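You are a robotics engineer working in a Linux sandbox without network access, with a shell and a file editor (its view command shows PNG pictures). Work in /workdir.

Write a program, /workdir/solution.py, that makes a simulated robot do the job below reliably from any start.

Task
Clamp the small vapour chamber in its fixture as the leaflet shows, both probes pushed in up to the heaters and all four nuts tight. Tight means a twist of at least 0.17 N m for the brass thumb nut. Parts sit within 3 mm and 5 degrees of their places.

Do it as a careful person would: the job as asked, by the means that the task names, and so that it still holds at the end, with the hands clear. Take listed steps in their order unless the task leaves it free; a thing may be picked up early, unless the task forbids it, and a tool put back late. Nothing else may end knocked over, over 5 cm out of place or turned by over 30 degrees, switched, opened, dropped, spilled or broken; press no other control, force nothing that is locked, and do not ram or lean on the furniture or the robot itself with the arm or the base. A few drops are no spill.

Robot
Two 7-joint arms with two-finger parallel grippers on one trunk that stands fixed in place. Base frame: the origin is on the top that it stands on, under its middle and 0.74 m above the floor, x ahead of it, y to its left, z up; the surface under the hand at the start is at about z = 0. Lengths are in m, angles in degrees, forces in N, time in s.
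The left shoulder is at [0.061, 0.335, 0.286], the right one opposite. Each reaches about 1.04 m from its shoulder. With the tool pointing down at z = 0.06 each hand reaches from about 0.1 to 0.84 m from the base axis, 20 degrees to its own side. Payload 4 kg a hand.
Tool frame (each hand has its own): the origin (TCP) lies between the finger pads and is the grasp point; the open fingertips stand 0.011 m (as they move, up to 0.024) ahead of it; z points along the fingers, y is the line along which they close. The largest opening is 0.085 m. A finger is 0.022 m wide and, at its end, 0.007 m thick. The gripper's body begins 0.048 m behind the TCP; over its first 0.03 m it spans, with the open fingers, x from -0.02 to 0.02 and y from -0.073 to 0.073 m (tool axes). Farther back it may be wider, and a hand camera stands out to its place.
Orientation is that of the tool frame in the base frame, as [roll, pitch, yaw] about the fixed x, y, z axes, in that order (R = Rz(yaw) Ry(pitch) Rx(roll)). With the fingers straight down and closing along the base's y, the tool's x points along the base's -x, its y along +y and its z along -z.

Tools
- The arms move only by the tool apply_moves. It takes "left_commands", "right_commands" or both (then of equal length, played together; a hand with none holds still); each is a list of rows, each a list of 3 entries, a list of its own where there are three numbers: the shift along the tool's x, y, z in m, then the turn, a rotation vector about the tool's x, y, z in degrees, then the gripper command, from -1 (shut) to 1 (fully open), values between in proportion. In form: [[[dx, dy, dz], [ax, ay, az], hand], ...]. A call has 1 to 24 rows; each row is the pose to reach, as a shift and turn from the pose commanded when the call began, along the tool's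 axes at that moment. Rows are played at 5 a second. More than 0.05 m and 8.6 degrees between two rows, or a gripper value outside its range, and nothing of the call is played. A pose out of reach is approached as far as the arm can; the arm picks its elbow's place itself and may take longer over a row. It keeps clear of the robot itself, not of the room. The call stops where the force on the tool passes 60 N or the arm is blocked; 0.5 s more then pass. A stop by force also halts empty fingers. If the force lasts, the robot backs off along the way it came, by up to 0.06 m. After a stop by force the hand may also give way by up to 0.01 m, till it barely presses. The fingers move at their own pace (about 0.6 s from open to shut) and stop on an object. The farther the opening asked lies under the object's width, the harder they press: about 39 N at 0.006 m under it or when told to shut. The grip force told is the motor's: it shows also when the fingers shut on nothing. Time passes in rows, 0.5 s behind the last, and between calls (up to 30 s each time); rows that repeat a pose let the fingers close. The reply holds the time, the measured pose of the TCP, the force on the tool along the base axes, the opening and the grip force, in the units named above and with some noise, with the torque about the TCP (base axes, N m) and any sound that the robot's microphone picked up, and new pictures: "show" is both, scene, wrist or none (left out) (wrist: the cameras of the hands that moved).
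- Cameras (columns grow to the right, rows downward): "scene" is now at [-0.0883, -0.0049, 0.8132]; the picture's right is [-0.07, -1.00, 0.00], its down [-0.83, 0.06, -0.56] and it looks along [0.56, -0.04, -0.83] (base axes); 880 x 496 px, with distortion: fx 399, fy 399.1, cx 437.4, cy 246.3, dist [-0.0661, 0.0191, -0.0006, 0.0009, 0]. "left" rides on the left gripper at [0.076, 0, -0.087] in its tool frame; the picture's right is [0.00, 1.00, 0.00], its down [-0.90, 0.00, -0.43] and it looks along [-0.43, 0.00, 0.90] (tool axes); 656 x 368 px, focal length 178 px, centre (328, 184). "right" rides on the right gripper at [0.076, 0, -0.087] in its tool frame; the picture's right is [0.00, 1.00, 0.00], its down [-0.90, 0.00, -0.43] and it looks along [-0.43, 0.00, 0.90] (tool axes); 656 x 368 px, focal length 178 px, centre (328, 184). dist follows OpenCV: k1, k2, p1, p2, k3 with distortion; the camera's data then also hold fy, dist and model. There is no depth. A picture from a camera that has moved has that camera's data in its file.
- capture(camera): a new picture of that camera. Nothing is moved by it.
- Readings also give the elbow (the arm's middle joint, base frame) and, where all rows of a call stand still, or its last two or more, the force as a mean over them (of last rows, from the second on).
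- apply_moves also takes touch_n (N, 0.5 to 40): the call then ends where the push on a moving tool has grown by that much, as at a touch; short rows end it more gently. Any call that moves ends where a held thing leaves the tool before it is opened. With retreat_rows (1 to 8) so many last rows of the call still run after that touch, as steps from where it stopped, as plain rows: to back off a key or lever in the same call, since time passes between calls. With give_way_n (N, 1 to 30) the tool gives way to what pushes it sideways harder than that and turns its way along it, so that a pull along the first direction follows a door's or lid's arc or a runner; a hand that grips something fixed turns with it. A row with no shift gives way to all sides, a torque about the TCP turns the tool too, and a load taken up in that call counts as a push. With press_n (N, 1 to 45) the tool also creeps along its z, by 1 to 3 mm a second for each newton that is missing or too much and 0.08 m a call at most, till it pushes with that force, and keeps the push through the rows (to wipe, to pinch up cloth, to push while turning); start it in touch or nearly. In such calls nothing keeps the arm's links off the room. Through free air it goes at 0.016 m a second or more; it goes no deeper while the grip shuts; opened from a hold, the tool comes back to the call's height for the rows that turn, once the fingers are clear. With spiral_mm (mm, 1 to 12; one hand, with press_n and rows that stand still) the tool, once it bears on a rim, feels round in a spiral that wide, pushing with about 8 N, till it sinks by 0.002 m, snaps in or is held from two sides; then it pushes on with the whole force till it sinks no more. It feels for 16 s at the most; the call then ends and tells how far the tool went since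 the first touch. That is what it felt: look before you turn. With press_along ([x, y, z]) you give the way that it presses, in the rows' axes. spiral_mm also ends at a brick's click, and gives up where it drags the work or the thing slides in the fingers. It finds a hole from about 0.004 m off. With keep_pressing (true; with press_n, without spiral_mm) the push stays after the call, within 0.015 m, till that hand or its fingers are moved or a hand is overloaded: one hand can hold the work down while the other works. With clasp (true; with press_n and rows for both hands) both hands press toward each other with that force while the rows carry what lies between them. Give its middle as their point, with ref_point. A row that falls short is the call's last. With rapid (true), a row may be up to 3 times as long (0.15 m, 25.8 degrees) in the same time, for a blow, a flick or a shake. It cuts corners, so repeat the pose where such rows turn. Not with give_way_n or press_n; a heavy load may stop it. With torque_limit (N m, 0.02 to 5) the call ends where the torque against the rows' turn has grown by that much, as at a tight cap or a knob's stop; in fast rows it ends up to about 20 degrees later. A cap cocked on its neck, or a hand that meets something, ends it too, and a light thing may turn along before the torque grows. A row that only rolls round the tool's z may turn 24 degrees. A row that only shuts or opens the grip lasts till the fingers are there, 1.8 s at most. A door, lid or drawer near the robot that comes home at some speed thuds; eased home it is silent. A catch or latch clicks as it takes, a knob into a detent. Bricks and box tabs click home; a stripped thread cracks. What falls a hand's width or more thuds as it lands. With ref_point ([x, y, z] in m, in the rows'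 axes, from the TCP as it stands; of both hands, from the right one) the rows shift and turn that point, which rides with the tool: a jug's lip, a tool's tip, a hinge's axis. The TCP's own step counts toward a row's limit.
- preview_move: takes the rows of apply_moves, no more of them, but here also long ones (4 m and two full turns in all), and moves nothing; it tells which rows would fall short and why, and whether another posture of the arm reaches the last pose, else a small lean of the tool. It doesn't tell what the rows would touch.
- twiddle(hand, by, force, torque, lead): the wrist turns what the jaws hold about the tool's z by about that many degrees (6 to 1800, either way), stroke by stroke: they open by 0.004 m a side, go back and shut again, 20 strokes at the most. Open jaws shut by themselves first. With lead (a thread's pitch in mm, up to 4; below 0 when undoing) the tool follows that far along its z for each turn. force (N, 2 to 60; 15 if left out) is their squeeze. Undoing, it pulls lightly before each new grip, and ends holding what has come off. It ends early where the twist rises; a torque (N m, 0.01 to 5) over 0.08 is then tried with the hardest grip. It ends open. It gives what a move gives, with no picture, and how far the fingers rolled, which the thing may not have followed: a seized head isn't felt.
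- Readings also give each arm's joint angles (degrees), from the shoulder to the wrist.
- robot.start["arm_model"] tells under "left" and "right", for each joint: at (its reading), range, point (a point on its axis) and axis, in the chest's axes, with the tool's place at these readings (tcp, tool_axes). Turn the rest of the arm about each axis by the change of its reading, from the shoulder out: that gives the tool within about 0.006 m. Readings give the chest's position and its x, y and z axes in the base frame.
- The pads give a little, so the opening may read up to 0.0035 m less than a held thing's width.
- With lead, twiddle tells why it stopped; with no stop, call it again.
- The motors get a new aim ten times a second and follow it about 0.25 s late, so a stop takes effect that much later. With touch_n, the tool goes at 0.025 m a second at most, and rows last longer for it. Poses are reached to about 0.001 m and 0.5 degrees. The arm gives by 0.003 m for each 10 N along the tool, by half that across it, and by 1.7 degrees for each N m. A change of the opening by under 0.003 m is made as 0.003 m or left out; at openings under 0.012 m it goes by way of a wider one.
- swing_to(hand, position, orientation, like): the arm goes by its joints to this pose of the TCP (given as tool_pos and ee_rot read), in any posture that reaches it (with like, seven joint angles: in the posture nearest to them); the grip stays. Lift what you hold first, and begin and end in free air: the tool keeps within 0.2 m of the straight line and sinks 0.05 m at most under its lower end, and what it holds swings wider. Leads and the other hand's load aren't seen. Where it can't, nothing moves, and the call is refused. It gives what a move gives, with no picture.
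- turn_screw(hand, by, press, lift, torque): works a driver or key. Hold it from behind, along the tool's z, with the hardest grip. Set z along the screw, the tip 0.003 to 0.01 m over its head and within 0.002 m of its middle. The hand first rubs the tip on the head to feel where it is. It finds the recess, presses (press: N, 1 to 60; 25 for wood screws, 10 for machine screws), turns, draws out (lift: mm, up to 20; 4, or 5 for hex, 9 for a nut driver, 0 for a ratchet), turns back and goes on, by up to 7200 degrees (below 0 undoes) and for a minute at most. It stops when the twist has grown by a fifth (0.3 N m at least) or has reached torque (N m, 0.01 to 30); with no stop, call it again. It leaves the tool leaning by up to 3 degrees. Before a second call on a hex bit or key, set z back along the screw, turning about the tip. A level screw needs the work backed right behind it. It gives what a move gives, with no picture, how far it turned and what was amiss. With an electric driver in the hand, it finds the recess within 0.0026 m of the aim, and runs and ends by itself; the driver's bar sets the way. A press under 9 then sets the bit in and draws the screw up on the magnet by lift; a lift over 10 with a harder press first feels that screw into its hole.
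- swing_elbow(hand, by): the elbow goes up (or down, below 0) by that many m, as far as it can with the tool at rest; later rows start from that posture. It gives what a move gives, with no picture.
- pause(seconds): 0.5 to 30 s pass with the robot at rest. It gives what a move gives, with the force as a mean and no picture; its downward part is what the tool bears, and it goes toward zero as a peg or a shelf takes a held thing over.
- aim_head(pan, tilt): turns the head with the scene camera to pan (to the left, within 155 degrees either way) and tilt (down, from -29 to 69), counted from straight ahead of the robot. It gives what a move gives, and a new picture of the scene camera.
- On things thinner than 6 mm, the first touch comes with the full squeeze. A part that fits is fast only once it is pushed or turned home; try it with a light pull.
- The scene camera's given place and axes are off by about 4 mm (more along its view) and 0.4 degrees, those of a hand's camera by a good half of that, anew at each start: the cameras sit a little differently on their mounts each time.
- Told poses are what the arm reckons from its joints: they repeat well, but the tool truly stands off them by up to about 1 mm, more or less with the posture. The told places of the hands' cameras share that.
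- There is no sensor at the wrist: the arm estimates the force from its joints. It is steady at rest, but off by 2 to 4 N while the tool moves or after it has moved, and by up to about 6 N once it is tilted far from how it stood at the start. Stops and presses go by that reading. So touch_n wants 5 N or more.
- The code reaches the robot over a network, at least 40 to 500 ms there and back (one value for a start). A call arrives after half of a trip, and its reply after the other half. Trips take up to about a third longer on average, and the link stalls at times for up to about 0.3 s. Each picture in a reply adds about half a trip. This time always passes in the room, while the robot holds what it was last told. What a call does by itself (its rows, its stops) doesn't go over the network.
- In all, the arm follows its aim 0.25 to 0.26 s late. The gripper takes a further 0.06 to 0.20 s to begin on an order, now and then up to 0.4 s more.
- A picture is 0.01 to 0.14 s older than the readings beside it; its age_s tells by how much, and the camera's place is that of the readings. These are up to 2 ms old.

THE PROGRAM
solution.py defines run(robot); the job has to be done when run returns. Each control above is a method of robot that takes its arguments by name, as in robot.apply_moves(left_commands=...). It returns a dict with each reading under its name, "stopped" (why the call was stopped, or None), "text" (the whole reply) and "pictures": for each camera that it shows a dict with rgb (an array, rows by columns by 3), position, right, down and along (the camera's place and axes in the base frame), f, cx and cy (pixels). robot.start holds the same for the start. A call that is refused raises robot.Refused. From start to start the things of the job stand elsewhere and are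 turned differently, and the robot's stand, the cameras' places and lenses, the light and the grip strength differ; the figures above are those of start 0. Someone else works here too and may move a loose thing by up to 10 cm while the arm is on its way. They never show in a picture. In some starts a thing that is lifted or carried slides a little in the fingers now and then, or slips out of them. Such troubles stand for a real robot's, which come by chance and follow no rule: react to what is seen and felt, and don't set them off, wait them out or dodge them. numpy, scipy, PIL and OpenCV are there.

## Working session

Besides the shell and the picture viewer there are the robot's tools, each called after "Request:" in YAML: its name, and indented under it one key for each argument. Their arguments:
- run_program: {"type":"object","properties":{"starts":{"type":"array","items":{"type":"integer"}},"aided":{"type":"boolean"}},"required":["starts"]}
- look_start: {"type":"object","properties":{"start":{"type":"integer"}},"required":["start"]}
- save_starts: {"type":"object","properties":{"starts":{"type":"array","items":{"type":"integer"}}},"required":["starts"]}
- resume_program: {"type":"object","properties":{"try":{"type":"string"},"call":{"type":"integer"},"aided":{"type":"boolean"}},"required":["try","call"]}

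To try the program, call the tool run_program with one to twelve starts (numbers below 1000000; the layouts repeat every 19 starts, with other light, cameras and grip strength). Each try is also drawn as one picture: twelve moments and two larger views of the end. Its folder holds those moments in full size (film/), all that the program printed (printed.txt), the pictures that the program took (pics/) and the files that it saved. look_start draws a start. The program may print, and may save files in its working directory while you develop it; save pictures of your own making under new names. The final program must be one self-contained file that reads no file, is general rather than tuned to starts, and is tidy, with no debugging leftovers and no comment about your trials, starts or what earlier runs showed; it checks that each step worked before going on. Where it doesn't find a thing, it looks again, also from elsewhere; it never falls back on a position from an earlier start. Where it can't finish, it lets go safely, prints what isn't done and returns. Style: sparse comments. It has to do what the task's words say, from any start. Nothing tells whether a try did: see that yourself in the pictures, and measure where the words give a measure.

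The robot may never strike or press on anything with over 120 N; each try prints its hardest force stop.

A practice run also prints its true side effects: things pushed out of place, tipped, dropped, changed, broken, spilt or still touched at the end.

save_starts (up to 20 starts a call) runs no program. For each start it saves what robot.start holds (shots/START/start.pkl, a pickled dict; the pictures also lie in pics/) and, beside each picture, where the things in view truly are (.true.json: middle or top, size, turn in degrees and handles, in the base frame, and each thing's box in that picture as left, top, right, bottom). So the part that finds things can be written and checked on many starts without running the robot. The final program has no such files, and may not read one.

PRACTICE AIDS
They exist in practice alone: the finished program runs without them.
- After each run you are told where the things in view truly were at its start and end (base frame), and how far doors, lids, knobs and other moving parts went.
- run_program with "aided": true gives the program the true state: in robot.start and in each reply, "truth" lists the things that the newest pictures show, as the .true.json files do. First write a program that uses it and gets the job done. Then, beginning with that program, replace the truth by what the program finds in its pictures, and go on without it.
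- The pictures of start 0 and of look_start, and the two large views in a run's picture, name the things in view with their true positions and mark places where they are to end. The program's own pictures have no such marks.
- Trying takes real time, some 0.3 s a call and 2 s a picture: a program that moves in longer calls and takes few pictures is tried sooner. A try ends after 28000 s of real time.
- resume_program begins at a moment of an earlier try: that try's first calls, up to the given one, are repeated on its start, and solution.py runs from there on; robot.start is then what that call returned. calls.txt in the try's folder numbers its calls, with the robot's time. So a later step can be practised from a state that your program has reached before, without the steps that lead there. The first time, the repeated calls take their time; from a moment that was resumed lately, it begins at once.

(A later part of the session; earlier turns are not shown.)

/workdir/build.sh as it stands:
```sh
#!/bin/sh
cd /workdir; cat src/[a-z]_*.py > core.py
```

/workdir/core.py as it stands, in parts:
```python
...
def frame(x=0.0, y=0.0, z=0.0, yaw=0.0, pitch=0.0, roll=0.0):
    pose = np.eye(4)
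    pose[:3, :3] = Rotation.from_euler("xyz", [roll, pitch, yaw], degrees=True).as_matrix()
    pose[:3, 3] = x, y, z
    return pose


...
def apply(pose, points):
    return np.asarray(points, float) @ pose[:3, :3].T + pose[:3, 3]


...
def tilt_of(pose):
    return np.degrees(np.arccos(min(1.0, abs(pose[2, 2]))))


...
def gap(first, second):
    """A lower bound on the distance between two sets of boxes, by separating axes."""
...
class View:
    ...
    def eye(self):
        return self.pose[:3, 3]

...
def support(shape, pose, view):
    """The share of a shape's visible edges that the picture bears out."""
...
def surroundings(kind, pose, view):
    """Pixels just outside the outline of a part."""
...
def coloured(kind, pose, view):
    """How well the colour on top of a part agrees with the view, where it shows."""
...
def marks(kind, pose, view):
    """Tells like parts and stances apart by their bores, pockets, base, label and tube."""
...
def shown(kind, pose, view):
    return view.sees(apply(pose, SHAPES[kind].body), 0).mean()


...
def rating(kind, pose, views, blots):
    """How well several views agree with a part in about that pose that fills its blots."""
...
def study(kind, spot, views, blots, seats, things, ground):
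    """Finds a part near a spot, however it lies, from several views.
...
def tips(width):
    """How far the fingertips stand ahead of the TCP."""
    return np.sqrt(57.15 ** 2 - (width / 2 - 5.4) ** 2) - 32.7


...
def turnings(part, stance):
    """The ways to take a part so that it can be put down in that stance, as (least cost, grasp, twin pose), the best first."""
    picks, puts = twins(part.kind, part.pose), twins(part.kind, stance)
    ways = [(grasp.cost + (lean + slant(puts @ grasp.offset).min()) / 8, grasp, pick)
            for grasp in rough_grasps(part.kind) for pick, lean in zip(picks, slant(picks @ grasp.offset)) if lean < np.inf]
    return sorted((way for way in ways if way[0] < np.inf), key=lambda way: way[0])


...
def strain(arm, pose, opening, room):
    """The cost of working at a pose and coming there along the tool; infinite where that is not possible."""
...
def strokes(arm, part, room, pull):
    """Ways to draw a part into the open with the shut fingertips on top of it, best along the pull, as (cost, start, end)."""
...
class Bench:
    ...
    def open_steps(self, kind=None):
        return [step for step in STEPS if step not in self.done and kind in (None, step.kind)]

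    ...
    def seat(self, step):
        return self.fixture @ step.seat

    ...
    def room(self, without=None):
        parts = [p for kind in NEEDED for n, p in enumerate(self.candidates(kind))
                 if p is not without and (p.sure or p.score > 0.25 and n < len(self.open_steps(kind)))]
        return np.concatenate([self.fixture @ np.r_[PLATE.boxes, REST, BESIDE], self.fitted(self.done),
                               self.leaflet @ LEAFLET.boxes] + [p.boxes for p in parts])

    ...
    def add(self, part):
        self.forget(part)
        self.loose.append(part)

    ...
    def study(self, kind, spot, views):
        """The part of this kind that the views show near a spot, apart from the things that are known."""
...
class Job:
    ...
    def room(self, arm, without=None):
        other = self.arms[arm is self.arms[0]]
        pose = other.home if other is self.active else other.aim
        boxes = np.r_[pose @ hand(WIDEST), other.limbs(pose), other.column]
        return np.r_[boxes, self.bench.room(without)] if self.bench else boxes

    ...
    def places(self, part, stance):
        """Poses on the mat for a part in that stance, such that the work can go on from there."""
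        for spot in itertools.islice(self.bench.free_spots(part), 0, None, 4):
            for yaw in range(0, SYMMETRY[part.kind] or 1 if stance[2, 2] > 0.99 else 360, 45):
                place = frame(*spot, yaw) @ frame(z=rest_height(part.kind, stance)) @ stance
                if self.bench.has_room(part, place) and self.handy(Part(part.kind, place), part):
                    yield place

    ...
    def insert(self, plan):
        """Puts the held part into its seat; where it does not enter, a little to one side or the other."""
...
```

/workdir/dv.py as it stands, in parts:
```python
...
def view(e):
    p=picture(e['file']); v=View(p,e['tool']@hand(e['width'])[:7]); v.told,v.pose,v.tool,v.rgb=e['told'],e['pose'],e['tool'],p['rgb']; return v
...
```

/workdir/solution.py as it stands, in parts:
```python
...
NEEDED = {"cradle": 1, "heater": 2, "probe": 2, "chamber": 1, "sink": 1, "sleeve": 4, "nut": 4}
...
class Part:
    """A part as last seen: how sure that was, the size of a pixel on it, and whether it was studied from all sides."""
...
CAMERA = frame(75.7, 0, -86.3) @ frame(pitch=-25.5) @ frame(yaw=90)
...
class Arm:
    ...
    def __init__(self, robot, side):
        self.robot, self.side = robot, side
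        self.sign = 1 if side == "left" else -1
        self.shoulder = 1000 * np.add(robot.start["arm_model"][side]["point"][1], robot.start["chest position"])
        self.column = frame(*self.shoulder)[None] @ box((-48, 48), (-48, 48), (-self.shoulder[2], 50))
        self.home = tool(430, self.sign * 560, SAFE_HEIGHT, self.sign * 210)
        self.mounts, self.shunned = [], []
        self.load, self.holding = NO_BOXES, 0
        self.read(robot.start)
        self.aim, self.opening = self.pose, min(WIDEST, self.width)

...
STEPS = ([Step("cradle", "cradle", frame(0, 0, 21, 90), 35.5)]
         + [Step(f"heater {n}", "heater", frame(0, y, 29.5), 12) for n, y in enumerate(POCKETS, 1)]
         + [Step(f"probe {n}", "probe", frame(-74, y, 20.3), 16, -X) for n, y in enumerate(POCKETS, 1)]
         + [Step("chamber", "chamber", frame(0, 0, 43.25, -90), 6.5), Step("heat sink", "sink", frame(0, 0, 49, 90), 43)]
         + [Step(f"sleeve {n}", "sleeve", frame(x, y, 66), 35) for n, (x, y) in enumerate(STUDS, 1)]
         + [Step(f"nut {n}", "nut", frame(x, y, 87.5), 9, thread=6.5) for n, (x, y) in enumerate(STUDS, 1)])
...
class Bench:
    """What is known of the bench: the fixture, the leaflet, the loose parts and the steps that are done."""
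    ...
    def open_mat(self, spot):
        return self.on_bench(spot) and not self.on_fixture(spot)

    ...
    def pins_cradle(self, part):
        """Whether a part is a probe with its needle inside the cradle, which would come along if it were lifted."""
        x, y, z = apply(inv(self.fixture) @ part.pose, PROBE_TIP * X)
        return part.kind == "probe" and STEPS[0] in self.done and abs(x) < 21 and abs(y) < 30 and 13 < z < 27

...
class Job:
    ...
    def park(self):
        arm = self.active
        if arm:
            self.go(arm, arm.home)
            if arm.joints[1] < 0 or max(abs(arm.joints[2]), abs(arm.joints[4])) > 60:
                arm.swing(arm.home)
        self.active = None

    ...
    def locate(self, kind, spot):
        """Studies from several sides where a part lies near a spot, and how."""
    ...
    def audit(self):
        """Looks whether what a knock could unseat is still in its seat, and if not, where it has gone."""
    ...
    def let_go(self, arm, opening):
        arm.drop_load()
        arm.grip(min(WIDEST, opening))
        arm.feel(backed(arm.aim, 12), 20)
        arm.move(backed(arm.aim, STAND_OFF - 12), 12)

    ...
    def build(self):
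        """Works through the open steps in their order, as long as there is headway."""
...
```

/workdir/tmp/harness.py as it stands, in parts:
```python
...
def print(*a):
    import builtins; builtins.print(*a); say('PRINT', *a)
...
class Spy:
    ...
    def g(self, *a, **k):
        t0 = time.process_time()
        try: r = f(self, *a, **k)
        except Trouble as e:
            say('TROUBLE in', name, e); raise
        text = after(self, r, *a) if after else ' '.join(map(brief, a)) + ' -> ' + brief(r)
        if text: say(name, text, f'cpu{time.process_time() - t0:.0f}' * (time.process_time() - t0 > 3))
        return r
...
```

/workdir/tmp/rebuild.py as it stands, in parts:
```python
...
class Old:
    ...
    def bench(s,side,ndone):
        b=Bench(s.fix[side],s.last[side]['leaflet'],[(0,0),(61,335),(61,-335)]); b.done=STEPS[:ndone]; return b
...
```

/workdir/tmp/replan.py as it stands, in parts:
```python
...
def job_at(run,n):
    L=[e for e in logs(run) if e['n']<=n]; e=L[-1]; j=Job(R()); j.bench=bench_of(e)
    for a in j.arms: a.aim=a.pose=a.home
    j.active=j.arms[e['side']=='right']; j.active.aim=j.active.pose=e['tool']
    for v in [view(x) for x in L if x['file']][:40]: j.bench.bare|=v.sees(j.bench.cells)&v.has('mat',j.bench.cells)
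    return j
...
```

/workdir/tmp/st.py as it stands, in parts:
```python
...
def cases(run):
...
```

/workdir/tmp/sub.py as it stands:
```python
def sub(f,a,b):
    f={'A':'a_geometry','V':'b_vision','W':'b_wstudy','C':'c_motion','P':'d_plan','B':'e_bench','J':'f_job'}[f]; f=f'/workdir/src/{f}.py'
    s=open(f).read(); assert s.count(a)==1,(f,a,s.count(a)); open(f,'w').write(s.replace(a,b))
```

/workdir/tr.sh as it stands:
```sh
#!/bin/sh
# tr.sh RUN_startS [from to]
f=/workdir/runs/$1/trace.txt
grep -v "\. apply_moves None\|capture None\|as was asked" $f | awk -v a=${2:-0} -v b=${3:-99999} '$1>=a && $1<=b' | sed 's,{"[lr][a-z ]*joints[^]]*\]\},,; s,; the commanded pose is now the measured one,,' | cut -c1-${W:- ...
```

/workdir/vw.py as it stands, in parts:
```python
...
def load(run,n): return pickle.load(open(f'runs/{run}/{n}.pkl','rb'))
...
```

```bash
cd /workdir && OMP_NUM_THREADS=1 python3 tmp/st.py 044_start712:448,457 2>&1 | tail; cat dv.py | head -50
```

```text
044_start712 448 chamber s0.27 F[-59. -37.  27.] tilt164 13s BAD
044_start712 457 chamber s0.35 F[-59. -37.  28.] tilt164 14s BAD
import sys; sys.path.insert(0,'/workdir')
from core import *
import pickle,json,glob,os
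np.set_printoptions(precision=2,suppress=True,linewidth=200)
def rel(a, b):
    d = inv(a) @ b
    return np.r_[d[:3, 3], turn_between(np.eye(4), d)]
def picture(f):
    p=json.load(open(f[:-4]+'.json')); p['rgb']=cv2.imread(f)[...,::-1].copy(); return p
def logs(run):
    run=glob.glob(f'/workdir/runs/{run}*')[0]
    L=pickle.load(open(run+'/log.pkl','rb'))
    fs=sorted(f for f in glob.glob(run+'/pics/*.png') if not os.path.basename(f).startswith('000_') and 'scene' not in f)
    fs.sort(key=lambda f:int(os.path.basename(f).split('_')[0]))
    pos=np.array([json.load(open(f[:-4]+'.json'))['position'] for f in fs])*1e3; k=0
    for e in L:
        while norm(pos[k]-e['told'][:3,3])>3: k+=1
        e['file']=fs[k]; k+=1
    return L
def view(e):
    p=picture(e['file']); v=View(p,e['tool']@hand(e['width'])[:7]); v.told,v.pose,v.tool,v.rgb=e['told'],e['pose'],e['tool'],p['rgb']; return v
def show(v,centre,r=60,s=5,marks=(),gamma=1.,flip=True,ry=None):
    ry=ry or r
    u0,v0=np.round(v.project(np.array([centre],float))[0]).astype(int)-(r,ry)
    im=cv2.warpAffine(np.ascontiguousarray(v.rgb[...,::-1]),np.array([[s,0,-u0*s],[0,s,-v0*s]],float),(2*r*s,2*ry*s),flags=cv2.INTER_CUBIC)
    im=(255*(im/255.)**gamma).astype(np.uint8)
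    for k,pts in enumerate(marks):
        for p in (v.project(np.array(pts,float))-(u0,v0))*s: cv2.circle(im,tuple(np.round(p).astype(int)),1,[(255,255,0),(0,0,255),(255,0,255),(0,255,255)][k%4],-1)
    return np.ascontiguousarray(im[::-1,::-1]) if flip else im
def grid(ims,n):
    h=max(i.shape[0] for i in ims); w=max(i.shape[1] for i in ims)
    ims=[np.pad(i,((0,h-i.shape[0]),(0,w-i.shape[1]),(0,0))) for i in ims]
    while len(ims)%n: ims.append(ims[0]*0)
    return np.vstack([np.hstack(ims[k:k+n]) for k in range(0,len(ims),n)])
def save(ims,n=2,name='a'): cv2.imwrite(f'/workdir/tmp/{name}.png',grid(ims,n))
def wire(boxes,n=14):
    C=corners(boxes); out=[]
    for c in C:
        for i in range(8):
            for b in (1,2,4):
                if not i&b: out+=list(np.linspace(c[i],c[i|b],n))
    return np.array(out)
def logs(run):
    run='/workdir/runs/'+run
    L=pickle.load(open(run+'/log.pkl','rb'))
    fs=[f for f in glob.glob(run+'/pics/*.png') if not os.path.basename(f).startswith('000_') and 'scene' not in f]
    fs.sort(key=lambda f:int(os.path.basename(f).split('_')[0]))
    pos=np.array([json.load(open(f[:-4]+'.json'))['position'] for f in fs])*1e3; k=0
    for e in L:
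        while k<len(fs) and norm(pos[k]-e['told'][:3,3])>3: k+=1
```

View /workdir/tmp/a.png

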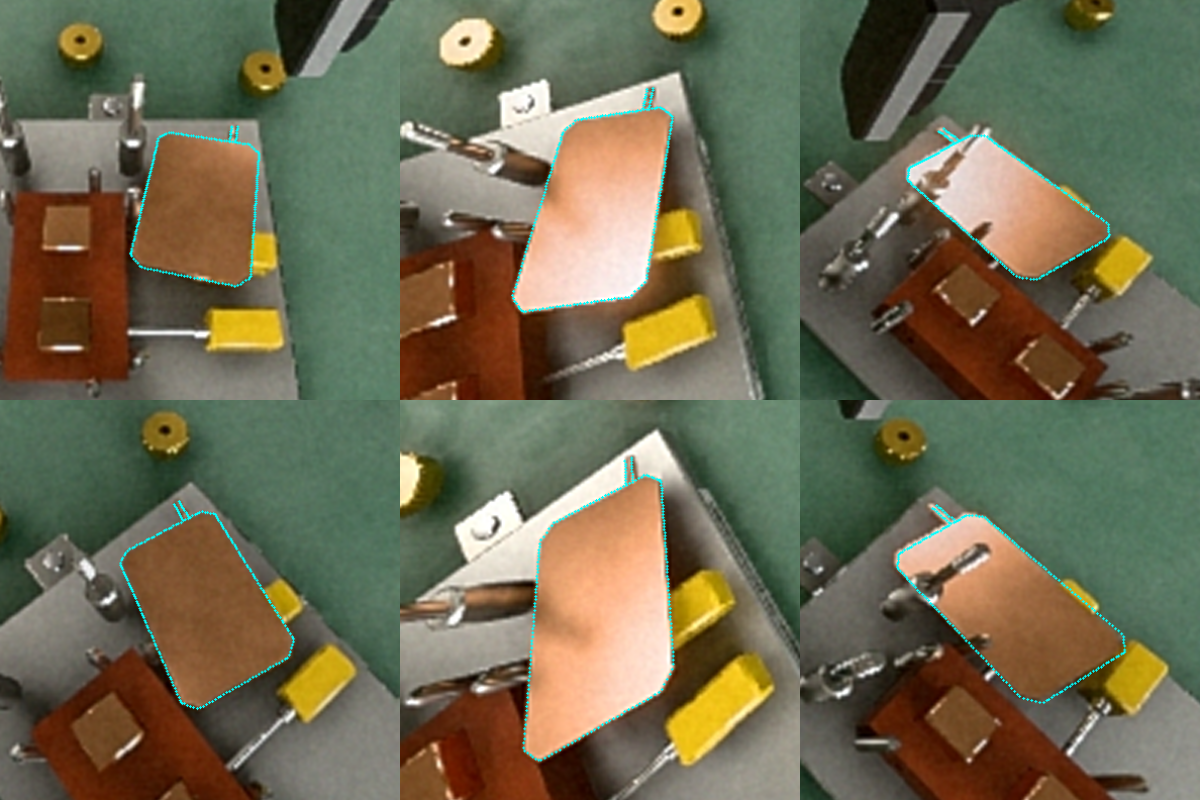

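```bash
cd /workdir && cat tmp/replan.py tmp/nud.py; grep -n "def likeness" -B2 -A28 src/b_vision.py; grep -n "^class Part" -A50 src/b_vision.py; grep -n "def surroundings" -A12 src/b_vision.py;  grep -n "def coloured" -A14 src/b_vision.py
```

```text
"""rebuild the job at a logged call: replan.job_at(RUN, n)"""
import sys; sys.path.insert(0,"/workdir"); sys.path.insert(0,"/workdir/tmp")
from dv import *
from st import bench_of
import time
class R:
    class Refused(Exception): pass
    def __init__(s): s.start=pickle.load(open('/workdir/shots/0/start.pkl','rb'))
    def preview_move(s,**k): return {}
def job_at(run,n):
    L=[e for e in logs(run) if e['n']<=n]; e=L[-1]; j=Job(R()); j.bench=bench_of(e)
    for a in j.arms: a.aim=a.pose=a.home
    j.active=j.arms[e['side']=='right']; j.active.aim=j.active.pose=e['tool']
    for v in [view(x) for x in L if x['file']][:40]: j.bench.bare|=v.sees(j.bench.cells)&v.has('mat',j.bench.cells)
    return j
if __name__=='__main__':
    j=job_at(sys.argv[1],int(sys.argv[2])); b=j.bench; kind=sys.argv[3]
    0 and print([(p.kind,p.spot.round().tolist(),round(p.score,2)) for p in b.loose if p.score>.25])
    p=b.candidates(kind)[0]; print('free',[s.round().tolist() for s in b.free_spots(p)][:20])
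    print('places',len(list(itertools.islice(j.places(p,np.eye(4)),16)))); t=time.time(); q=j.plan(p,b.open_steps(kind)[0]); print(q and (q.cost,q.place[:3,3]),time.time()-t)
import sys; sys.path.insert(0,"/workdir"); sys.path.insert(0,"/workdir/tmp")
from replan import *
from st import cases
for a in sys.argv[1:]:
    run,_,ns=a.partition(':')
    for n,es,kind,spot in cases(run):
        if str(n) not in ns.split(','): continue
        j=job_at(run,n); b=j.bench; p=b.study(kind,spot,[view(e) for e in es]); b.add(p); t=time.time()
        F=lambda c: apply(inv(b.fixture),c).round()
        q=j.plan(p,b.open_steps(kind)[0]); print(run,n,kind,F(p.spot),'axis',(inv(b.fixture)@p.pose)[:3,0 if kind=='probe' else 2].round(2),round(p.score,2),'plan',q and round(q.cost,1),f'{time.time()-t:.0f}s'); t=time.time()
        W=sorted([(*s,arm) for arm in j.arms for s in strokes(arm,p,j.room(arm,p))],key=lambda w:w[0])
        for w in W[:1]: print('   ',len(W),round(w[0],1),w[3].side,F(apply(w[1],tips(0)*Z)),F(apply(w[2],tips(0)*Z)),round(tilt_of(w[1])),f'{time.time()-t:.0f}s')
322-
323-
324:def likeness(kind, pose, view):
325-    """How well edges and colours in the view agree with such a part in that pose, from 0 to 1."""
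326-    return np.sqrt(support(SHAPES[kind], pose, view) * shown(kind, pose, view)) * coloured(kind, pose, view) * marks(kind, pose, view)
327-
328-
329-def stances(kind, yaws):
330-    """The ways in which a part may be found, in groups of like poses."""
331-    turns = np.arange(0, 180, 12.0)
332-    if not SYMMETRY[kind]:
333-        return [[frame()], [frame(yaw=a, roll=90) for a in turns]]
334-    if kind == "heater":
335-        return [[frame(yaw=a / 2) for a in turns]]
336-    return [[frame(yaw=a + end) for a in yaws] for end in ((0, 180) if SYMMETRY[kind] == 360 else (0,))]
337-
338-
339-def steady(kind, pose):
340-    """The freedom of a part that keeps its height and its tilt."""
341-    return 20, 20, 0, 0, 0, 20 * (SYMMETRY[kind] > 0 or tilt_of(pose) > 30)
342-
343-
344-def reading(kind, pose, view):
345-    """A part in that pose, rated by the view. One that stands square and apart on the mat is the likelier."""
346-    around, pixel = surroundings(kind, pose, view), view.pixel(pose[:3, 3])
347-    apart = (1 - 0.8 * view.colours[COLOUR[kind]][around].mean()) * min(1.0, 0.5 + view.colours["mat"][around].mean())
348-    odd = tilt_of(pose) > 1 or pose[2, 3] > SHAPES[kind].half[2] + 4
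349-    return Part(kind, pose, likeness(kind, pose, view) * apart * (1 if not odd else 0.85 if pixel < CLOSE else 0.5), pixel)
350-
351-
352-def seen_again(part, view):
199:class Part:
200-    """A part as last seen: how sure that was, the size of a pixel on it, and whether it was studied from all sides."""
201-
202-    def __init__(self, kind, pose, score=1.0, pixel=1.0, studied=False):
203-        self.kind, self.pose, self.score, self.pixel, self.studied = kind, pose, score, pixel, studied
204-        self.shape = SHAPES[kind]
205-
206-    @property
207-    def merit(self):
208-        return self.score - 0.15 * self.pixel + 0.3 * self.studied
209-
210-    @property
211-    def sure(self):
212-        return self.studied or self.score > 0.55
213-
214-    @property
215-    def on_mat(self):
216-        return resting(self.kind, self.pose) and self.spot[2] - rest_height(self.kind, self.pose) < 3.5
217-
218-    @property
219-    def upright(self):
220-        return righted(self.kind, self.pose)[2, 2] > 0.999
221-
222-    @property
223-    def boxes(self):
224-        return self.pose @ self.shape.boxes
225-
226-    @property
227-    def spot(self):
228-        return self.pose[:3, 3]
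229-
230-    def gone(self, view):
231-        """Whether a view shows bare mat in its place."""
232-        points = np.r_[upper_face(self.kind, self.pose), self.spot + level(circle(3 * view.pixel(self.spot), 8), 0)]
233-        seen = view.sees(points)
234-        return view.pixel(self.spot) < 2.6 and seen.mean() > 0.7 and view.has("mat", points[seen]).mean() > 0.85
235-
236-    def overlaps(self, other):
237-        doubt = 4 * max(self.pixel, other.pixel)
238-        if self.kind == other.kind:
239-            return distance(self.pose, other.pose) < self.shape.half[:2].min() + doubt
240-        if self.studied or other.studied:
241-            return gap(self.boxes[:1], other.boxes[:1]) < -3
242-        return any((np.abs(apply(inv(a.pose), b.spot))[:2] < a.shape.half[:2] + doubt).all()
243-                   for a, b in ((self, other), (other, self)))
244-
245-
246-@functools.cache
247-def skin(kind):
248-    """Points on the faces of a part's body, and their normals."""
249-    if SYMMETRY[kind]:
265:def surroundings(kind, pose, view):
266-    """Pixels just outside the outline of a part."""
267-    points = np.concatenate([SHAPES[kind].body, *corners(SHAPES[kind].screens)])
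268-    hull = cv2.convexHull(view.project(apply(pose, points)).astype(np.float32))[:, 0]
269-    rim = np.concatenate([np.linspace(a, b, 2 + int(norm(b - a) / 2))[1:] for a, b in zip(hull, np.roll(hull, 1, 0))])
270-    outward = rim - rim.mean(0)
271-    uv = np.clip(np.round(rim + 3.5 * outward / (norm(outward, axis=1, keepdims=True) + 1e-9)), 0, view.size - 1).astype(int)
272-    return uv[:, 1], uv[:, 0]
273-
274-
275-def coloured(kind, pose, view):
276-    """How well the colour on top of a part agrees with the view, where it shows."""
277-    points = upper_face(kind, pose)
275:def coloured(kind, pose, view):
276-    """How well the colour on top of a part agrees with the view, where it shows."""
277-    points = upper_face(kind, pose)
278-    seen, own = view.sees(points), view.has(COLOUR[kind], points) | (kind in SHINY) & view.has("gleam", points)
279-    if kind == "heater" and pose[2, 2] < -0.7:
280-        own = view.has("pale", points)
281-    return min(1.0, (own & seen).sum() / (0.75 * max(seen.sum(), 0.5 * len(seen))))
282-
283-
284-def base_mark(pose, view):
285-    """Whether a white strip shows along the top of a heater just where it lies on its side and has its base."""
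286-    up = np.abs(pose[2, :3]).argmax()
287-    strips = {}
288-    for out, sense in itertools.product(np.delete(np.arange(3), up), (1, -1)):
289-        a, b, c = np.eye(3)[[up, out, 3 - up - out]]
```

```bash
cd /workdir && sed -n 292,322p src/b_vision.py; cat > tmp/q712.py <<'EOF'
import sys; sys.path.insert(0,"/workdir"); sys.path.insert(0,"/workdir/tmp")
from replan import *
from st import cases
import core
run='044_start712'
for n,es,kind,spot in cases(run):
    if n not in (448,457): continue
    j=job_at(run,n); b=j.bench; vs=[view(e) for e in es]
    keep={}
    old=core.study
    def spy(kind,spot,views,blots,*a): keep.update(views=views,blots=blots,things=a[1]); return old(kind,spot,views,blots,*a)
    core.study=spy; p=b.study(kind,spot,vs); core.study=old
    print(n,p.score,rating(kind,p.pose,keep['views'],keep['blots']), gap(p.boxes,keep['things']))
    for v,bl in zip(keep['views'],keep['blots']):
        print('  sup %.2f shown %.2f col %.2f marks %.2f apart %.2f'%(support(p.shape,p.pose,v),shown(kind,p.pose,v),coloured(kind,p.pose,v),marks(kind,p.pose,v),(bl[surroundings(kind,p.pose,v)]<.3).mean()))
    b.add(p); t=time.time()
    F=lambda c: apply(inv(b.fixture),c).round()
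    for stance in [np.eye(4),frame(pitch=60),frame(pitch=-60)]:
        T=turnings(p,stance); pl=list(itertools.islice(j.places(p,stance),16))
        ok=[(round(l,1),g.width,a.side,round(strain(a,pk@g.offset,g.opening,j.room(a,p)),1)) for l,g,pk in T for a in j.arms]
        print('  stance',len(T),'places',len(pl),[o for o in ok if o[3]<1e9][:6])
    W=sorted([(*s,arm) for arm in j.arms for s in strokes(arm,p,j.room(arm,p),0*X)],key=lambda w:w[0])
    for w in W[:2]: print('   ',len(W),round(w[0],1),w[3].side,F(apply(w[1],tips(0)*Z)),F(apply(w[2],tips(0)*Z)),round(tilt_of(w[1])),f'{time.time()-t:.0f}s')
EOF
OMP_NUM_THREADS=1 python3 tmp/q712.py
```

```text
        strips[out, sense] = white.mean()
    base = strips.pop((2, -1), 1)
    return (0.4 + 0.6 * base) * (1 - 0.5 * max(strips.values()) ** 2)


def hollow(middle, radius, view):
    """How much darker a spot on a level face is than a ring around it, from 0 to 1."""
    light = sample(view.value, view.project(middle + level(np.r_[[(0, 0)], circle(radius, 8)], 0))[None])[0]
    return np.clip((1 - light[0] / (np.median(light[1:]) + 1)) / 0.25, 0, 1)


def marks(kind, pose, view):
    """Tells like parts and stances apart by their bores, pockets, base, label and tube."""
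    if kind == "chamber":
        label = min(1.0, 2 * view.has("pale", apply(pose, lattice(1, 0.5, 9 * X, 2.5 * Y) + (0, -16, 2))).mean())
        tube = apply(pose, [(x, 12, 0) for x in range(44, 54, 2)])
        return 0.4 + 0.4 * (label if pose[2, 2] > 0 else 0.3) + 0.2 * (1 - view.has("mat", tube).mean())
    mark = base_mark(pose, view) if kind == "heater" and pose[2, 2] > -0.7 else 1.0
    if kind == "sink" or tilt_of(pose) > 30:
        return mark
    top = SHAPES[kind].half[2] * Z
    if kind == "cradle":
        hole = np.mean([hollow(apply(pose, x * X) + top, 17, view) for x in POCKETS])
        return 0.7 + 0.3 * hole if pose[2, 2] > 0 else 1 - 0.5 * hole
    hole = hollow(pose[:3, 3] + top, 5.5, view)
    return mark * (1 - 0.5 * hole if SYMMETRY[kind] else 0.6 + 0.4 * hole)


def shown(kind, pose, view):
    return view.sees(apply(pose, SHAPES[kind].body), 0).mean()

448 0.2738679917893359 0.32219763739921875 -1.2859329530504926
  sup 0.85 shown 1.00 col 1.00 marks 0.72 apart 0.62
  sup 0.89 shown 1.00 col 1.00 marks 0.72 apart 0.47
  sup 0.79 shown 1.00 col 1.00 marks 0.72 apart 0.60
  stance 0 places 16 []
  stance 56 places 16 []
  stance 0 places 16 []
    2328 -10.1 right [-59. -46.  33.] [-86. -93.  33.] 20 4s
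    2328 -10.1 left [-59. -46.  33.] [-86. -93.  33.] 20 4s
457 0.3487365061713129 0.4102782425544858 -0.5255189673239347
  sup 0.89 shown 1.00 col 1.00 marks 0.72 apart 0.73
  sup 0.89 shown 1.00 col 1.00 marks 0.72 apart 0.51
  sup 0.61 shown 1.00 col 1.00 marks 0.72 apart 0.68
  stance 0 places 16 []
  stance 56 places 16 []
  stance 0 places 16 []
    2352 -9.9 right [-59. -46.  33.] [-86. -93.  33.] 20 4s
    2352 -9.8 left [-59. -46.  33.] [-86. -93.  33.] 20 4s
```

```bash
cd /workdir && python3 - <<'EOF'
import sys; sys.path.insert(0,'/workdir/tmp')
from sub import sub
sub('J','''            elif part.studied and part.score > 0.35 and not bench.pins_cradle(part):
''','''            elif part.studied and (part.score > 0.35 or bench.doubts(part)) and not bench.pins_cradle(part):
''')
sub('B','''    def trust(self, part):
        return part.merit - 0.3 * sum(kind == part.kind and norm(spot - part.spot) < 30 for kind, spot in self.duds)
''','''    def doubts(self, part):
        """How often such a part was seen in that place before, to no avail."""
        return sum(kind == part.kind and norm(spot - part.spot) < 30 for kind, spot in self.duds)

    def trust(self, part):
        return part.merit - 0.3 * self.doubts(part)
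''')
EOF
cat > tmp/resume.py <<'EOF'


def plain_run(robot):
    import json
    RUN, N, KIND, SPOT, UNTIL = json.load(open('/workdir/tmp/resume.json'))
    robot.start['arm_model']=dict(left=dict(point=[0,[.0607,.3353,0]]),right=dict(point=[0,[.0607,-.3353,0]]))
    L = [e for e in pickle.load(open(f'/workdir/runs/{RUN}/log.pkl','rb')) if e['n'] <= N]; e = L[-1]
    job = Job(robot)
    b = job.bench = Bench(e['fixture'], e['leaflet'], [(0, 0)] + [a.shoulder[:2] for a in job.arms])
    b.done = [s for s in STEPS if s.name in e['done']]; b.loose = [Part(*x) for x in e['loose'] if x[0] != KIND or NEEDED[KIND] > 1]
    b.bare[:] = [b.open_mat(c) for c in b.cells]
    for a in job.arms:
        job.fixtures[a] = [x for x in L if x['side'] == a.side][-1]['fixture']
        a.mounts = [(inv(x['tool']) @ x['pose'] - CAMERA)[:3, 3] for x in L if x['side'] == a.side][-1:] * 7
    job.active = job.arms[e['side'] == 'right']; job.disturbed = True
    arm = job.active
    job.let_go(arm, max(arm.opening, arm.width + 5))
    job.locate(KIND, np.array(SPOT, float))
    del STEPS[[s.name for s in STEPS].index(UNTIL) + 1:]
    job.build(); job.audit(); job.build()
    print('done')
    job.park()
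EOF
echo '["044_start712", 436, "chamber", [509.9,-59.4,98.2], "chamber"]' > tmp/resume.json; cat mk.sh; sh mk.sh tmp/resume.py; tail -32 solution.py | head -12
```

```text
#!/bin/sh
# dev build: core + harness
cd /workdir; sh build.sh; cat core.py tmp/harness.py $1 > solution.py; python3 -c "import solution"
    traced(Bench, 'study', studied)
    init = Job.__init__
    def keep(self, robot): init(self, robot); STATE['job'] = self
    Job.__init__ = keep
plain_run = run
def run(robot):
    instrument()
    try: plain_run(Spy(robot))
    except Exception: say(traceback.format_exc()); print(traceback.format_exc()[-600:])
    say('END cpu', round(time.process_time()))
```

Request:
resume_program:
  try: "044_start712"
  call: 436
  aided: true

```text
start 712: the program ran to its end; ended at 1328 s after 476 calls; force stops 0; side effects: none; picture: runs/045_start712/film.png
truly, at the start (base frame, m): heater cradle middle [0.9, 0.09, 0.009], turned 70.0 degrees; copper heater middle [0.724, -0.187, 0.012], turned -160.0 degrees; thermocouple probe middle [0.338, 0.128, 0.008], turned 18.0 degrees; copper heater middle [0.676, 0.107, 0.012], turned 100.0 degrees; thermocouple probe middle [0.058, -0.125, 0.008], turned 85.0 degrees; small vapour chamber middle [0.683, -0.005, 0.002], turned 150.0 degrees; flanged heat sink middle [0.833, -0.114, 0.016], turned 65.0 degrees; spacer sleeve middle [0.562, -0.16, 0.013], turned -123.0 degrees; spacer sleeve middle [0.171, -0.053, 0.013], turned -153.0 degrees; spacer sleeve middle [0.256, -0.067, 0.013], turned -178.0 degrees; spacer sleeve middle [0.128, -0.062, 0.013], turned 114.0 degrees; brass thumb nut middle [0.228, -0.116, 0.009], turned -96.0 degrees; brass thumb nut middle [0.43, 0.166,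 0.009], turned -68.0 degrees; brass thumb nut middle [0.372, -0.068, 0.009], turned 101.0 degrees; brass thumb nut middle [0.391, 0.034, 0.009], turned -78.0 degrees; test stack leaflet middle [0.474, -0.304, 0.133], turned 177.0 degrees
truly, at the end (base frame, m): heater cradle middle [0.51, -0.07, 0.021], turned 0.0 degrees; copper heater middle [0.531, -0.071, 0.03], turned -180.0 degrees; thermocouple probe middle [0.53, -0.021, 0.02], turned -180.0 degrees; copper heater middle [0.49, -0.071, 0.03], turned 90.0 degrees; thermocouple probe middle [0.494, -0.016, 0.02], turned 174.0 degrees; small vapour chamber middle [0.509, 0.113, 0.002], turned 90.0 degrees; flanged heat sink middle [0.833, -0.114, 0.016], turned 65.0 degrees; spacer sleeve middle [0.562, -0.16, 0.013], turned -123.0 degrees; spacer sleeve middle [0.171, -0.053, 0.013], turned -153.0 degrees; spacer sleeve middle [0.256, -0.067, 0.013], turned -178.0 degrees; spacer sleeve middle [0.128, -0.062, 0.013], turned 114.0 degrees; brass thumb nut middle [0.228, -0.116, 0.009], turned -96.0 degrees; brass thumb nut middle [0.43, 0.166, 0.009], turned -68.0 degrees; brass thumb nut middle [0.372, -0.068, 0.009], turned 101.0 degrees; brass thumb nut middle [0.379, 0.042, 0.009], turned -88.0 degrees; test stack leaflet middle [0.474, -0.304, 0.133], turned 177.0 degrees
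The probe 2 is not found in its seat.
Trying again: no probe can be taken.
Trying again: no probe can be taken.
Trying again: no probe can be taken.
Trying again: no probe can be taken.
Traceback (most recent call last):
  File "solution.py", line 2256, in run
    try: plain_run(Spy(robot))
         ~~~~~~~~~^^^^^^^^^^^^
  File "solution.py", line 2278, in plain_run
    job.build(); job.audit(); job.build()
    ~~~~~~~~~^^
  File "solution.py", line 2117, in build
    raise Trouble(f"the {steps[0].name} does not get into its seat")
<run_path>.Trouble: the probe 2 does not get into its seat
```

```bash
cd /workdir && W=190 ./tr.sh 045_start712 0 330 | cut -c1-190 | head -60
```

```text
  12  687.8 study chamber [509.9 -59.4  98.2] F[-61. -43.  25.]t164 s0.28 TRUTH [-61. -43.  25.]t164 cpu13
  12  687.8 plan NONE chamber[473.  -11.3  27. ] y-13 t16 s0.28 p1.0S 
  21  713.3 study chamber [473.  -11.3  27. ] F[-61. -43.  25.]t164 s0.33 TRUTH [-61. -43.  25.]t164 cpu12
  21  713.3 plan NONE chamber[473.3 -11.2  27.6] y-12 t16 s0.33 p1.0S 
  36  757.4 nudge chamber[473.3 -11.2  27.6] y-12 t16 s0.33 p1.0S -> None cpu3
  51  770.6 study chamber [473.3 -11.2  27.6] F[-80. -81.  14.]t180 s0.58 TRUTH [-80. -78.  13.]t180 cpu4
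  51  770.6 plan <L c36.3 chamber[435.7   8.9  14.8] y-11 t0 s0.58 p1.0S w50 t60,60 via[509.5 103.4  36.3]y90t60> 
  63  793.2 agrees True chamber[435.7   8.9  14.8] y-11 t0 s0.58 p1.0S 
  67  801.9 take w50.0 held [-0.4  0.  -0.3 -0.  -0.  -0. ] j[ 80.  61.  10. 136. -52. -62. -22.] 
  83  830.5 study chamber [509.5 103.4  36.3] F[-183.    0.    2.]t0 s0.87 TRUTH [-183.   -0.    2.]t0 cpu4
  83  830.5 set_down . cpu5
  93  843.5 sits probe 2 False 
  98  851.2 feel [ 1.   0.  -4.3 -0.1  0.3  0.1] F[-0.4, 1.8, 7.8] 
  99  853.1 press heater 2 True ('l', np.float64(-0.7), [-0.4, 1.8, 7.8]) audit
 104  860.8 feel [ 0.3  0.7 -4.4 -0.2  0.1 -0.1] F[-0.6, 2.0, 7.4] 
 105  862.7 press heater 1 True ('l', np.float64(-0.6), [-0.6, 2.0, 7.4]) audit
 105  862.7 PRINT The probe 2 is not found in its seat.
 114  870.5 study probe [489.9   3.6  20.6] F[-54. -15.  20.]t0 s0.48 TRUTH [-49.  20.  20.]t0 [-54. -16.  20.]t0 
 114  870.5 audit  -> None cpu4
 114  870.5 plan NONE probe[497.2   8.2  20.3] y-96 t0 s0.48 p1.0S 
 123  882.0 study probe [497.2   8.2  20.3] F[-54. -15.  20.]t0 s0.55 TRUTH [-49.  20.  20.]t0 [-54. -16.  20.]t0 
 123  882.0 plan NONE probe[497.2   8.2  20.3] y-96 t0 s0.55 p1.0S 
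 132  892.9 study probe [497.2   8.2  20.3] F[-54. -15.  20.]t0 s0.48 TRUTH [-49.  20.  20.]t0 [-54. -16.  20.]t0 
 132  892.9 plan NONE probe[497.3   8.4  20.3] y-96 t0 s0.48 p1.0S 
 141  905.5 study probe [497.3   8.4  20.3] F[-54. -15.  20.]t0 s0.53 TRUTH [-49.  20.  20.]t0 [-54. -16.  20.]t0 
 141  905.5 plan NONE probe[497.3   8.2  20.3] y-96 t0 s0.53 p1.0S 
 150  916.5 study probe [497.3   8.2  20.3] F[-53. -15.  20.]t0 s0.47 TRUTH [-49.  20.  20.]t0 [-54. -16.  20.]t0 
 150  916.5 plan NONE probe[497.2   7.9  20.3] y-96 t0 s0.47 p1.0S 
 159  929.0 study probe [497.2   7.9  20.3] F[-54. -15.  20.]t0 s0.51 TRUTH [-49.  20.  20.]t0 [-54. -16.  20.]t0 
 159  929.0 plan NONE probe[497.2   8.2  20.3] y-96 t0 s0.51 p1.0S 
 168  940.9 study probe [497.2   8.2  20.3] F[-53. -15.  20.]t0 s0.51 TRUTH [-49.  20.  20.]t0 [-54. -16.  20.]t0 
 168  940.9 plan NONE probe[497.1   8.   20.3] y-96 t0 s0.51 p1.0S 
 177  952.6 study probe [497.1   8.   20.3] F[-54. -15.  20.]t0 s0.49 TRUTH [-49.  20.  20.]t0 [-54. -16.  20.]t0 
 177  952.6 plan NONE probe[497.3   8.1  20.3] y-96 t0 s0.49 p1.0S 
 186  964.5 study probe [497.3   8.1  20.3] F[-53. -15.  20.]t0 s0.53 TRUTH [-49.  20.  20.]t0 [-54. -16.  20.]t0 
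 186  964.5 plan NONE probe[497.1   8.   20.3] y-96 t0 s0.53 p1.0S 
 195  976.0 study probe [497.1   8.   20.3] F[-54. -15.  20.]t0 s0.53 TRUTH [-49.  20.  20.]t0 [-54. -16.  20.]t0 
 195  976.0 plan NONE probe[497.2   8.2  20.3] y-96 t0 s0.53 p1.0S 
 204  987.3 study probe [497.2   8.2  20.3] F[-54. -15.  20.]t0 s0.52 TRUTH [-49.  20.  20.]t0 [-54. -16.  20.]t0 
 204  987.3 PRINT Trying again: no probe can be taken.
 204  987.3 plan NONE probe[497.3   8.1  20.3] y-96 t0 s0.52 p1.0S 
 213  998.0 study probe [497.3   8.1  20.3] F[-54. -15.  20.]t0 s0.53 TRUTH [-49.  20.  20.]t0 [-54. -16.  20.]t0 
 213  998.0 plan NONE probe[497.2   8.1  20.3] y-96 t0 s0.53 p1.0S 
 222 1008.9 study probe [497.2   8.1  20.3] F[-53. -15.  20.]t0 s0.52 TRUTH [-49.  20.  20.]t0 [-54. -16.  20.]t0 
 222 1008.9 plan NONE probe[497.3   7.9  20.3] y-96 t0 s0.52 p1.0S 
 231 1020.3 study probe [497.3   7.9  20.3] F[-54. -15.  20.]t0 s0.48 TRUTH [-49.  20.  20.]t0 [-54. -16.  20.]t0 
 231 1020.3 plan NONE probe[497.2   8.1  20.3] y-96 t0 s0.48 p1.0S 
 240 1031.1 study probe [497.2   8.1  20.3] F[-54. -15.  20.]t0 s0.49 TRUTH [-49.  20.  20.]t0 [-54. -16.  20.]t0 
 240 1031.1 plan NONE probe[497.2   8.   20.3] y-96 t0 s0.49 p1.0S 
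 249 1042.5 study probe [497.2   8.   20.3] F[-53. -15.  20.]t0 s0.51 TRUTH [-49.  20.  20.]t0 [-54. -16.  20.]t0 
 249 1042.5 plan NONE probe[497.1   7.9  20.3] y-96 t0 s0.51 p1.0S 
 259 1054.8 study probe [497.1   7.9  20.3] F[-54. -15.  20.]t0 s0.51 TRUTH [-49.  20.  20.]t0 [-54. -16.  20.]t0 
 259 1054.8 plan NONE probe[497.2   8.   20.3] y-96 t0 s0.51 p1.0S 
 268 1066.0 study probe [497.2   8.   20.3] F[-53. -16.  20.]t0 s0.47 TRUTH [-49.  20.  20.]t0 [-54. -16.  20.]t0 
 268 1066.0 plan NONE probe[496.9   7.9  20.3] y-96 t0 s0.47 p1.0S 
 277 1077.3 study probe [496.9   7.9  20.3] F[-53. -16.  20.]t0 s0.54 TRUTH [-49.  20.  20.]t0 [-54. -16.  20.]t0 
 277 1077.3 plan NONE probe[496.9   7.9  20.3] y-96 t0 s0.54 p1.0S 
 286 1088.0 study probe [496.9   7.9  20.3] F[-54. -15.  20.]t0 s0.53 TRUTH [-49.  20.  20.]t0 [-54. -16.  20.]t0 
 286 1088.0 plan NONE probe[497.4   8.2  20.3] y-96 t0 s0.53 p1.0S 
 295 1098.7 study probe [497.4   8.2  20.3] F[-54. -15.  20.]t0 s0.51 TRUTH [-49.  20.  20.]t0 [-54. -16.  20.]t0 
```

```bash
cd /workdir && python3 - <<'EOF'
import sys; sys.path.insert(0,'/workdir/tmp')
from sub import sub
sub('J','''(part.score > 0.35 or bench.doubts(part)) and not bench.pins_cradle(part):''','''(part.score > 0.35 or bench.doubts(part)):''')
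sub('J','''        """Draws a part that cannot be taken where it lies a little way into the open."""
        inward = self.bench.fixture[:3, 3] - part.spot
        pull = inward / norm(inward) * (norm(inward) > 300)
        ways = [(*stroke, arm) for arm in self.arms for stroke in strokes(arm, part, self.room(arm, part), pull)]
''','''        """Draws a part that cannot be taken where it lies a little way along."""
        ways = [(*stroke, arm) for arm in self.arms for stroke in strokes(arm, part, self.room(arm, part), self.bench.gain)]
''')
sub('P','''def strokes(arm, part, room, pull):
    """Ways to draw a part into the open with the shut fingertips on top of it, best along the pull, as (cost, start, end)."""
''','''def strokes(arm, part, room, gain):
    """Ways to draw a part along with the shut fingertips on top of it, as (cost less the gain, start, end)."""
''')
sub('P','''                gain = min(free, 20) + far * (way @ pull - 0.05)
                yield cost / 3 - gain + 8 * sum''','''                yield cost / 3 - gain(part, far * way, free) + 8 * sum''')
sub('B','''        deep = out < step.depth - 20 or self.pins_cradle(part)
''','''        deep = out < step.depth - 20
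''')
sub('B','''    def study(self, kind, spot, views):
''','''    def gain(self, part, shift, free):
        """The worth of a shift that leaves a part so much room. A probe in the cradle belongs in line, a far part nearer."""
        if self.pins_cradle(part):
            return -2 * min(norm(apply(self.seat(step), 3 * X) - part.spot - shift) for step in self.open_steps(part.kind))
        inward = self.fixture[:3, 3] - part.spot
        return min(free, 20) - 0.05 * norm(shift) + (norm(inward) > 300) * shift @ inward / norm(inward)

    def study(self, kind, spot, views):
''')
EOF
sed -i 's/strokes(arm,p,j.room(arm,p))/strokes(arm,p,j.room(arm,p),b.gain)/' tmp/nud.py; sh mk.sh tmp/resume.py; OMP_NUM_THREADS=1 python3 tmp/nud.py 045_start712:114
```

```text
045_start712 114 probe [-79. -13.  20.] axis [ 0.99 -0.11  0.  ] 0.48 plan None 0s
    6604 6.8 left [-79. -13.  28.] [-68. -19.  28.] 0 8s
```

Request:
resume_program:
  try: "044_start712"
  call: 436
  aided: true

```text
start 712: the program ran to its end; ended at 729 s after 35 calls; force stops 0; side effects: none; picture: runs/046_start712/film.png
truly, at the start (base frame, m): heater cradle middle [0.9, 0.09, 0.009], turned 70.0 degrees; copper heater middle [0.724, -0.187, 0.012], turned -160.0 degrees; thermocouple probe middle [0.338, 0.128, 0.008], turned 18.0 degrees; copper heater middle [0.676, 0.107, 0.012], turned 100.0 degrees; thermocouple probe middle [0.058, -0.125, 0.008], turned 85.0 degrees; small vapour chamber middle [0.683, -0.005, 0.002], turned 150.0 degrees; flanged heat sink middle [0.833, -0.114, 0.016], turned 65.0 degrees; spacer sleeve middle [0.562, -0.16, 0.013], turned -123.0 degrees; spacer sleeve middle [0.171, -0.053, 0.013], turned -153.0 degrees; spacer sleeve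 middle [0.256, -0.067, 0.013], turned -178.0 degrees; spacer sleeve middle [0.128, -0.062, 0.013], turned 114.0 degrees; brass thumb nut middle [0.228, -0.116, 0.009], turned -96.0 degrees; brass thumb nut middle [0.43, 0.166, 0.009], turned -68.0 degrees; brass thumb nut middle [0.372, -0.068, 0.009], turned 101.0 degrees; brass thumb nut middle [0.391, 0.034, 0.009], turned -78.0 degrees; test stack leaflet middle [0.474, -0.304, 0.133], turned 177.0 degrees
truly, at the end (base frame, m): heater cradle middle [0.51, -0.07, 0.021], turned 0.0 degrees; thermocouple probe middle [0.53, -0.021, 0.02], turned -180.0 degrees; thermocouple probe middle [0.49, -0.021, 0.02], turned -180.0 degrees; small vapour chamber middle [0.503, -0.07, 0.043], turned -180.0 degrees; flanged heat sink middle [0.833, -0.114, 0.016], turned 65.0 degrees; spacer sleeve middle [0.562, -0.16, 0.013], turned -123.0 degrees; spacer sleeve middle [0.171, -0.053, 0.013], turned -153.0 degrees; spacer sleeve middle [0.256, -0.067, 0.013], turned -178.0 degrees; spacer sleeve middle [0.128, -0.062, 0.013], turned 114.0 degrees; brass thumb nut middle [0.228, -0.116, 0.009], turned -96.0 degrees; brass thumb nut middle [0.43, 0.166, 0.009], turned -68.0 degrees; brass thumb nut middle [0.372, -0.068, 0.009], turned 101.0 degrees; brass thumb nut middle [0.391, 0.034, 0.009], turned -78.0 degrees; wiring chart middle [0.51, -0.561, 0.133], turned 0.0 degrees; test stack leaflet middle [0.474, -0.304, 0.133], turned 177.0 degrees
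done
```

```bash
cd /workdir && W=190 ./tr.sh 046_start712 0 330 | head -20; echo '["044_start712", 448, "chamber", [473,-11,27], "chamber"]' > tmp/resume.json
```

```text
  12  688.8 study chamber [509.9 -59.4  98.2] F[-0. -7. 41.]t1 s0.76 TRUTH [-0. -7. 43.]t0 cpu5
  17  705.0 feel [ 0.7 -0.4 -4.2  0.   0.   0. ] F[-0.7, 2.4, 7.1] 
  18  706.9 press chamber True ('l', np.float64(-0.8), [-0.7, 2.4, 7.1]) locate
  33  724.0 press chamber True ('l', np.float64(-0.9), [-1.5, 3.8, 7.5]) audit
  33  724.0 audit  -> None 
  33  724.0 PRINT done
  35  729.3 END cpu 11
```

Request:
resume_program:
  try: "044_start712"
  call: 448
  aided: true

```text
start 712: the program ran to its end; ended at 847 s after 111 calls; force stops 0; side effects: none; picture: runs/047_start712/film.png
truly, at the start (base frame, m): heater cradle middle [0.9, 0.09, 0.009], turned 70.0 degrees; copper heater middle [0.724, -0.187, 0.012], turned -160.0 degrees; thermocouple probe middle [0.338, 0.128, 0.008], turned 18.0 degrees; copper heater middle [0.676, 0.107, 0.012], turned 100.0 degrees; thermocouple probe middle [0.058, -0.125, 0.008], turned 85.0 degrees; small vapour chamber middle [0.683, -0.005, 0.002], turned 150.0 degrees; flanged heat sink middle [0.833, -0.114, 0.016], turned 65.0 degrees; spacer sleeve middle [0.562, -0.16, 0.013], turned -123.0 degrees; spacer sleeve middle [0.171, -0.053, 0.013], turned -153.0 degrees; spacer sleeve middle [0.256, -0.067, 0.013], turned -178.0 degrees; spacer sleeve middle [0.128, -0.062, 0.013], turned 114.0 degrees; brass thumb nut middle [0.228, -0.116, 0.009], turned -96.0 degrees; brass thumb nut middle [0.43, 0.166, 0.009], turned -68.0 degrees; brass thumb nut middle [0.372, -0.068, 0.009], turned 101.0 degrees; brass thumb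 nut middle [0.391, 0.034, 0.009], turned -78.0 degrees; test stack leaflet middle [0.474, -0.304, 0.133], turned 177.0 degrees
truly, at the end (base frame, m): heater cradle middle [0.511, -0.07, 0.021], turned 0.0 degrees; thermocouple probe middle [0.53, -0.021, 0.02], turned -180.0 degrees; thermocouple probe middle [0.49, -0.021, 0.02], turned -180.0 degrees; small vapour chamber middle [0.503, -0.07, 0.043], turned 180.0 degrees; flanged heat sink middle [0.833, -0.114, 0.016], turned 65.0 degrees; spacer sleeve middle [0.562, -0.16, 0.013], turned -123.0 degrees; spacer sleeve middle [0.171, -0.053, 0.013], turned -153.0 degrees; spacer sleeve middle [0.256, -0.067, 0.013], turned -178.0 degrees; spacer sleeve middle [0.128, -0.062, 0.013], turned 114.0 degrees; brass thumb nut middle [0.228, -0.116, 0.009], turned -96.0 degrees; brass thumb nut middle [0.43, 0.166, 0.009], turned -68.0 degrees; brass thumb nut middle [0.372, -0.068, 0.009], turned 101.0 degrees; brass thumb nut middle [0.391, 0.034, 0.009], turned -78.0 degrees; wiring chart middle [0.51, -0.561, 0.133], turned 0.0 degrees; test stack leaflet middle [0.474, -0.304, 0.133], turned 177.0 degrees
The probe 2 is not found in its seat.
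done
```

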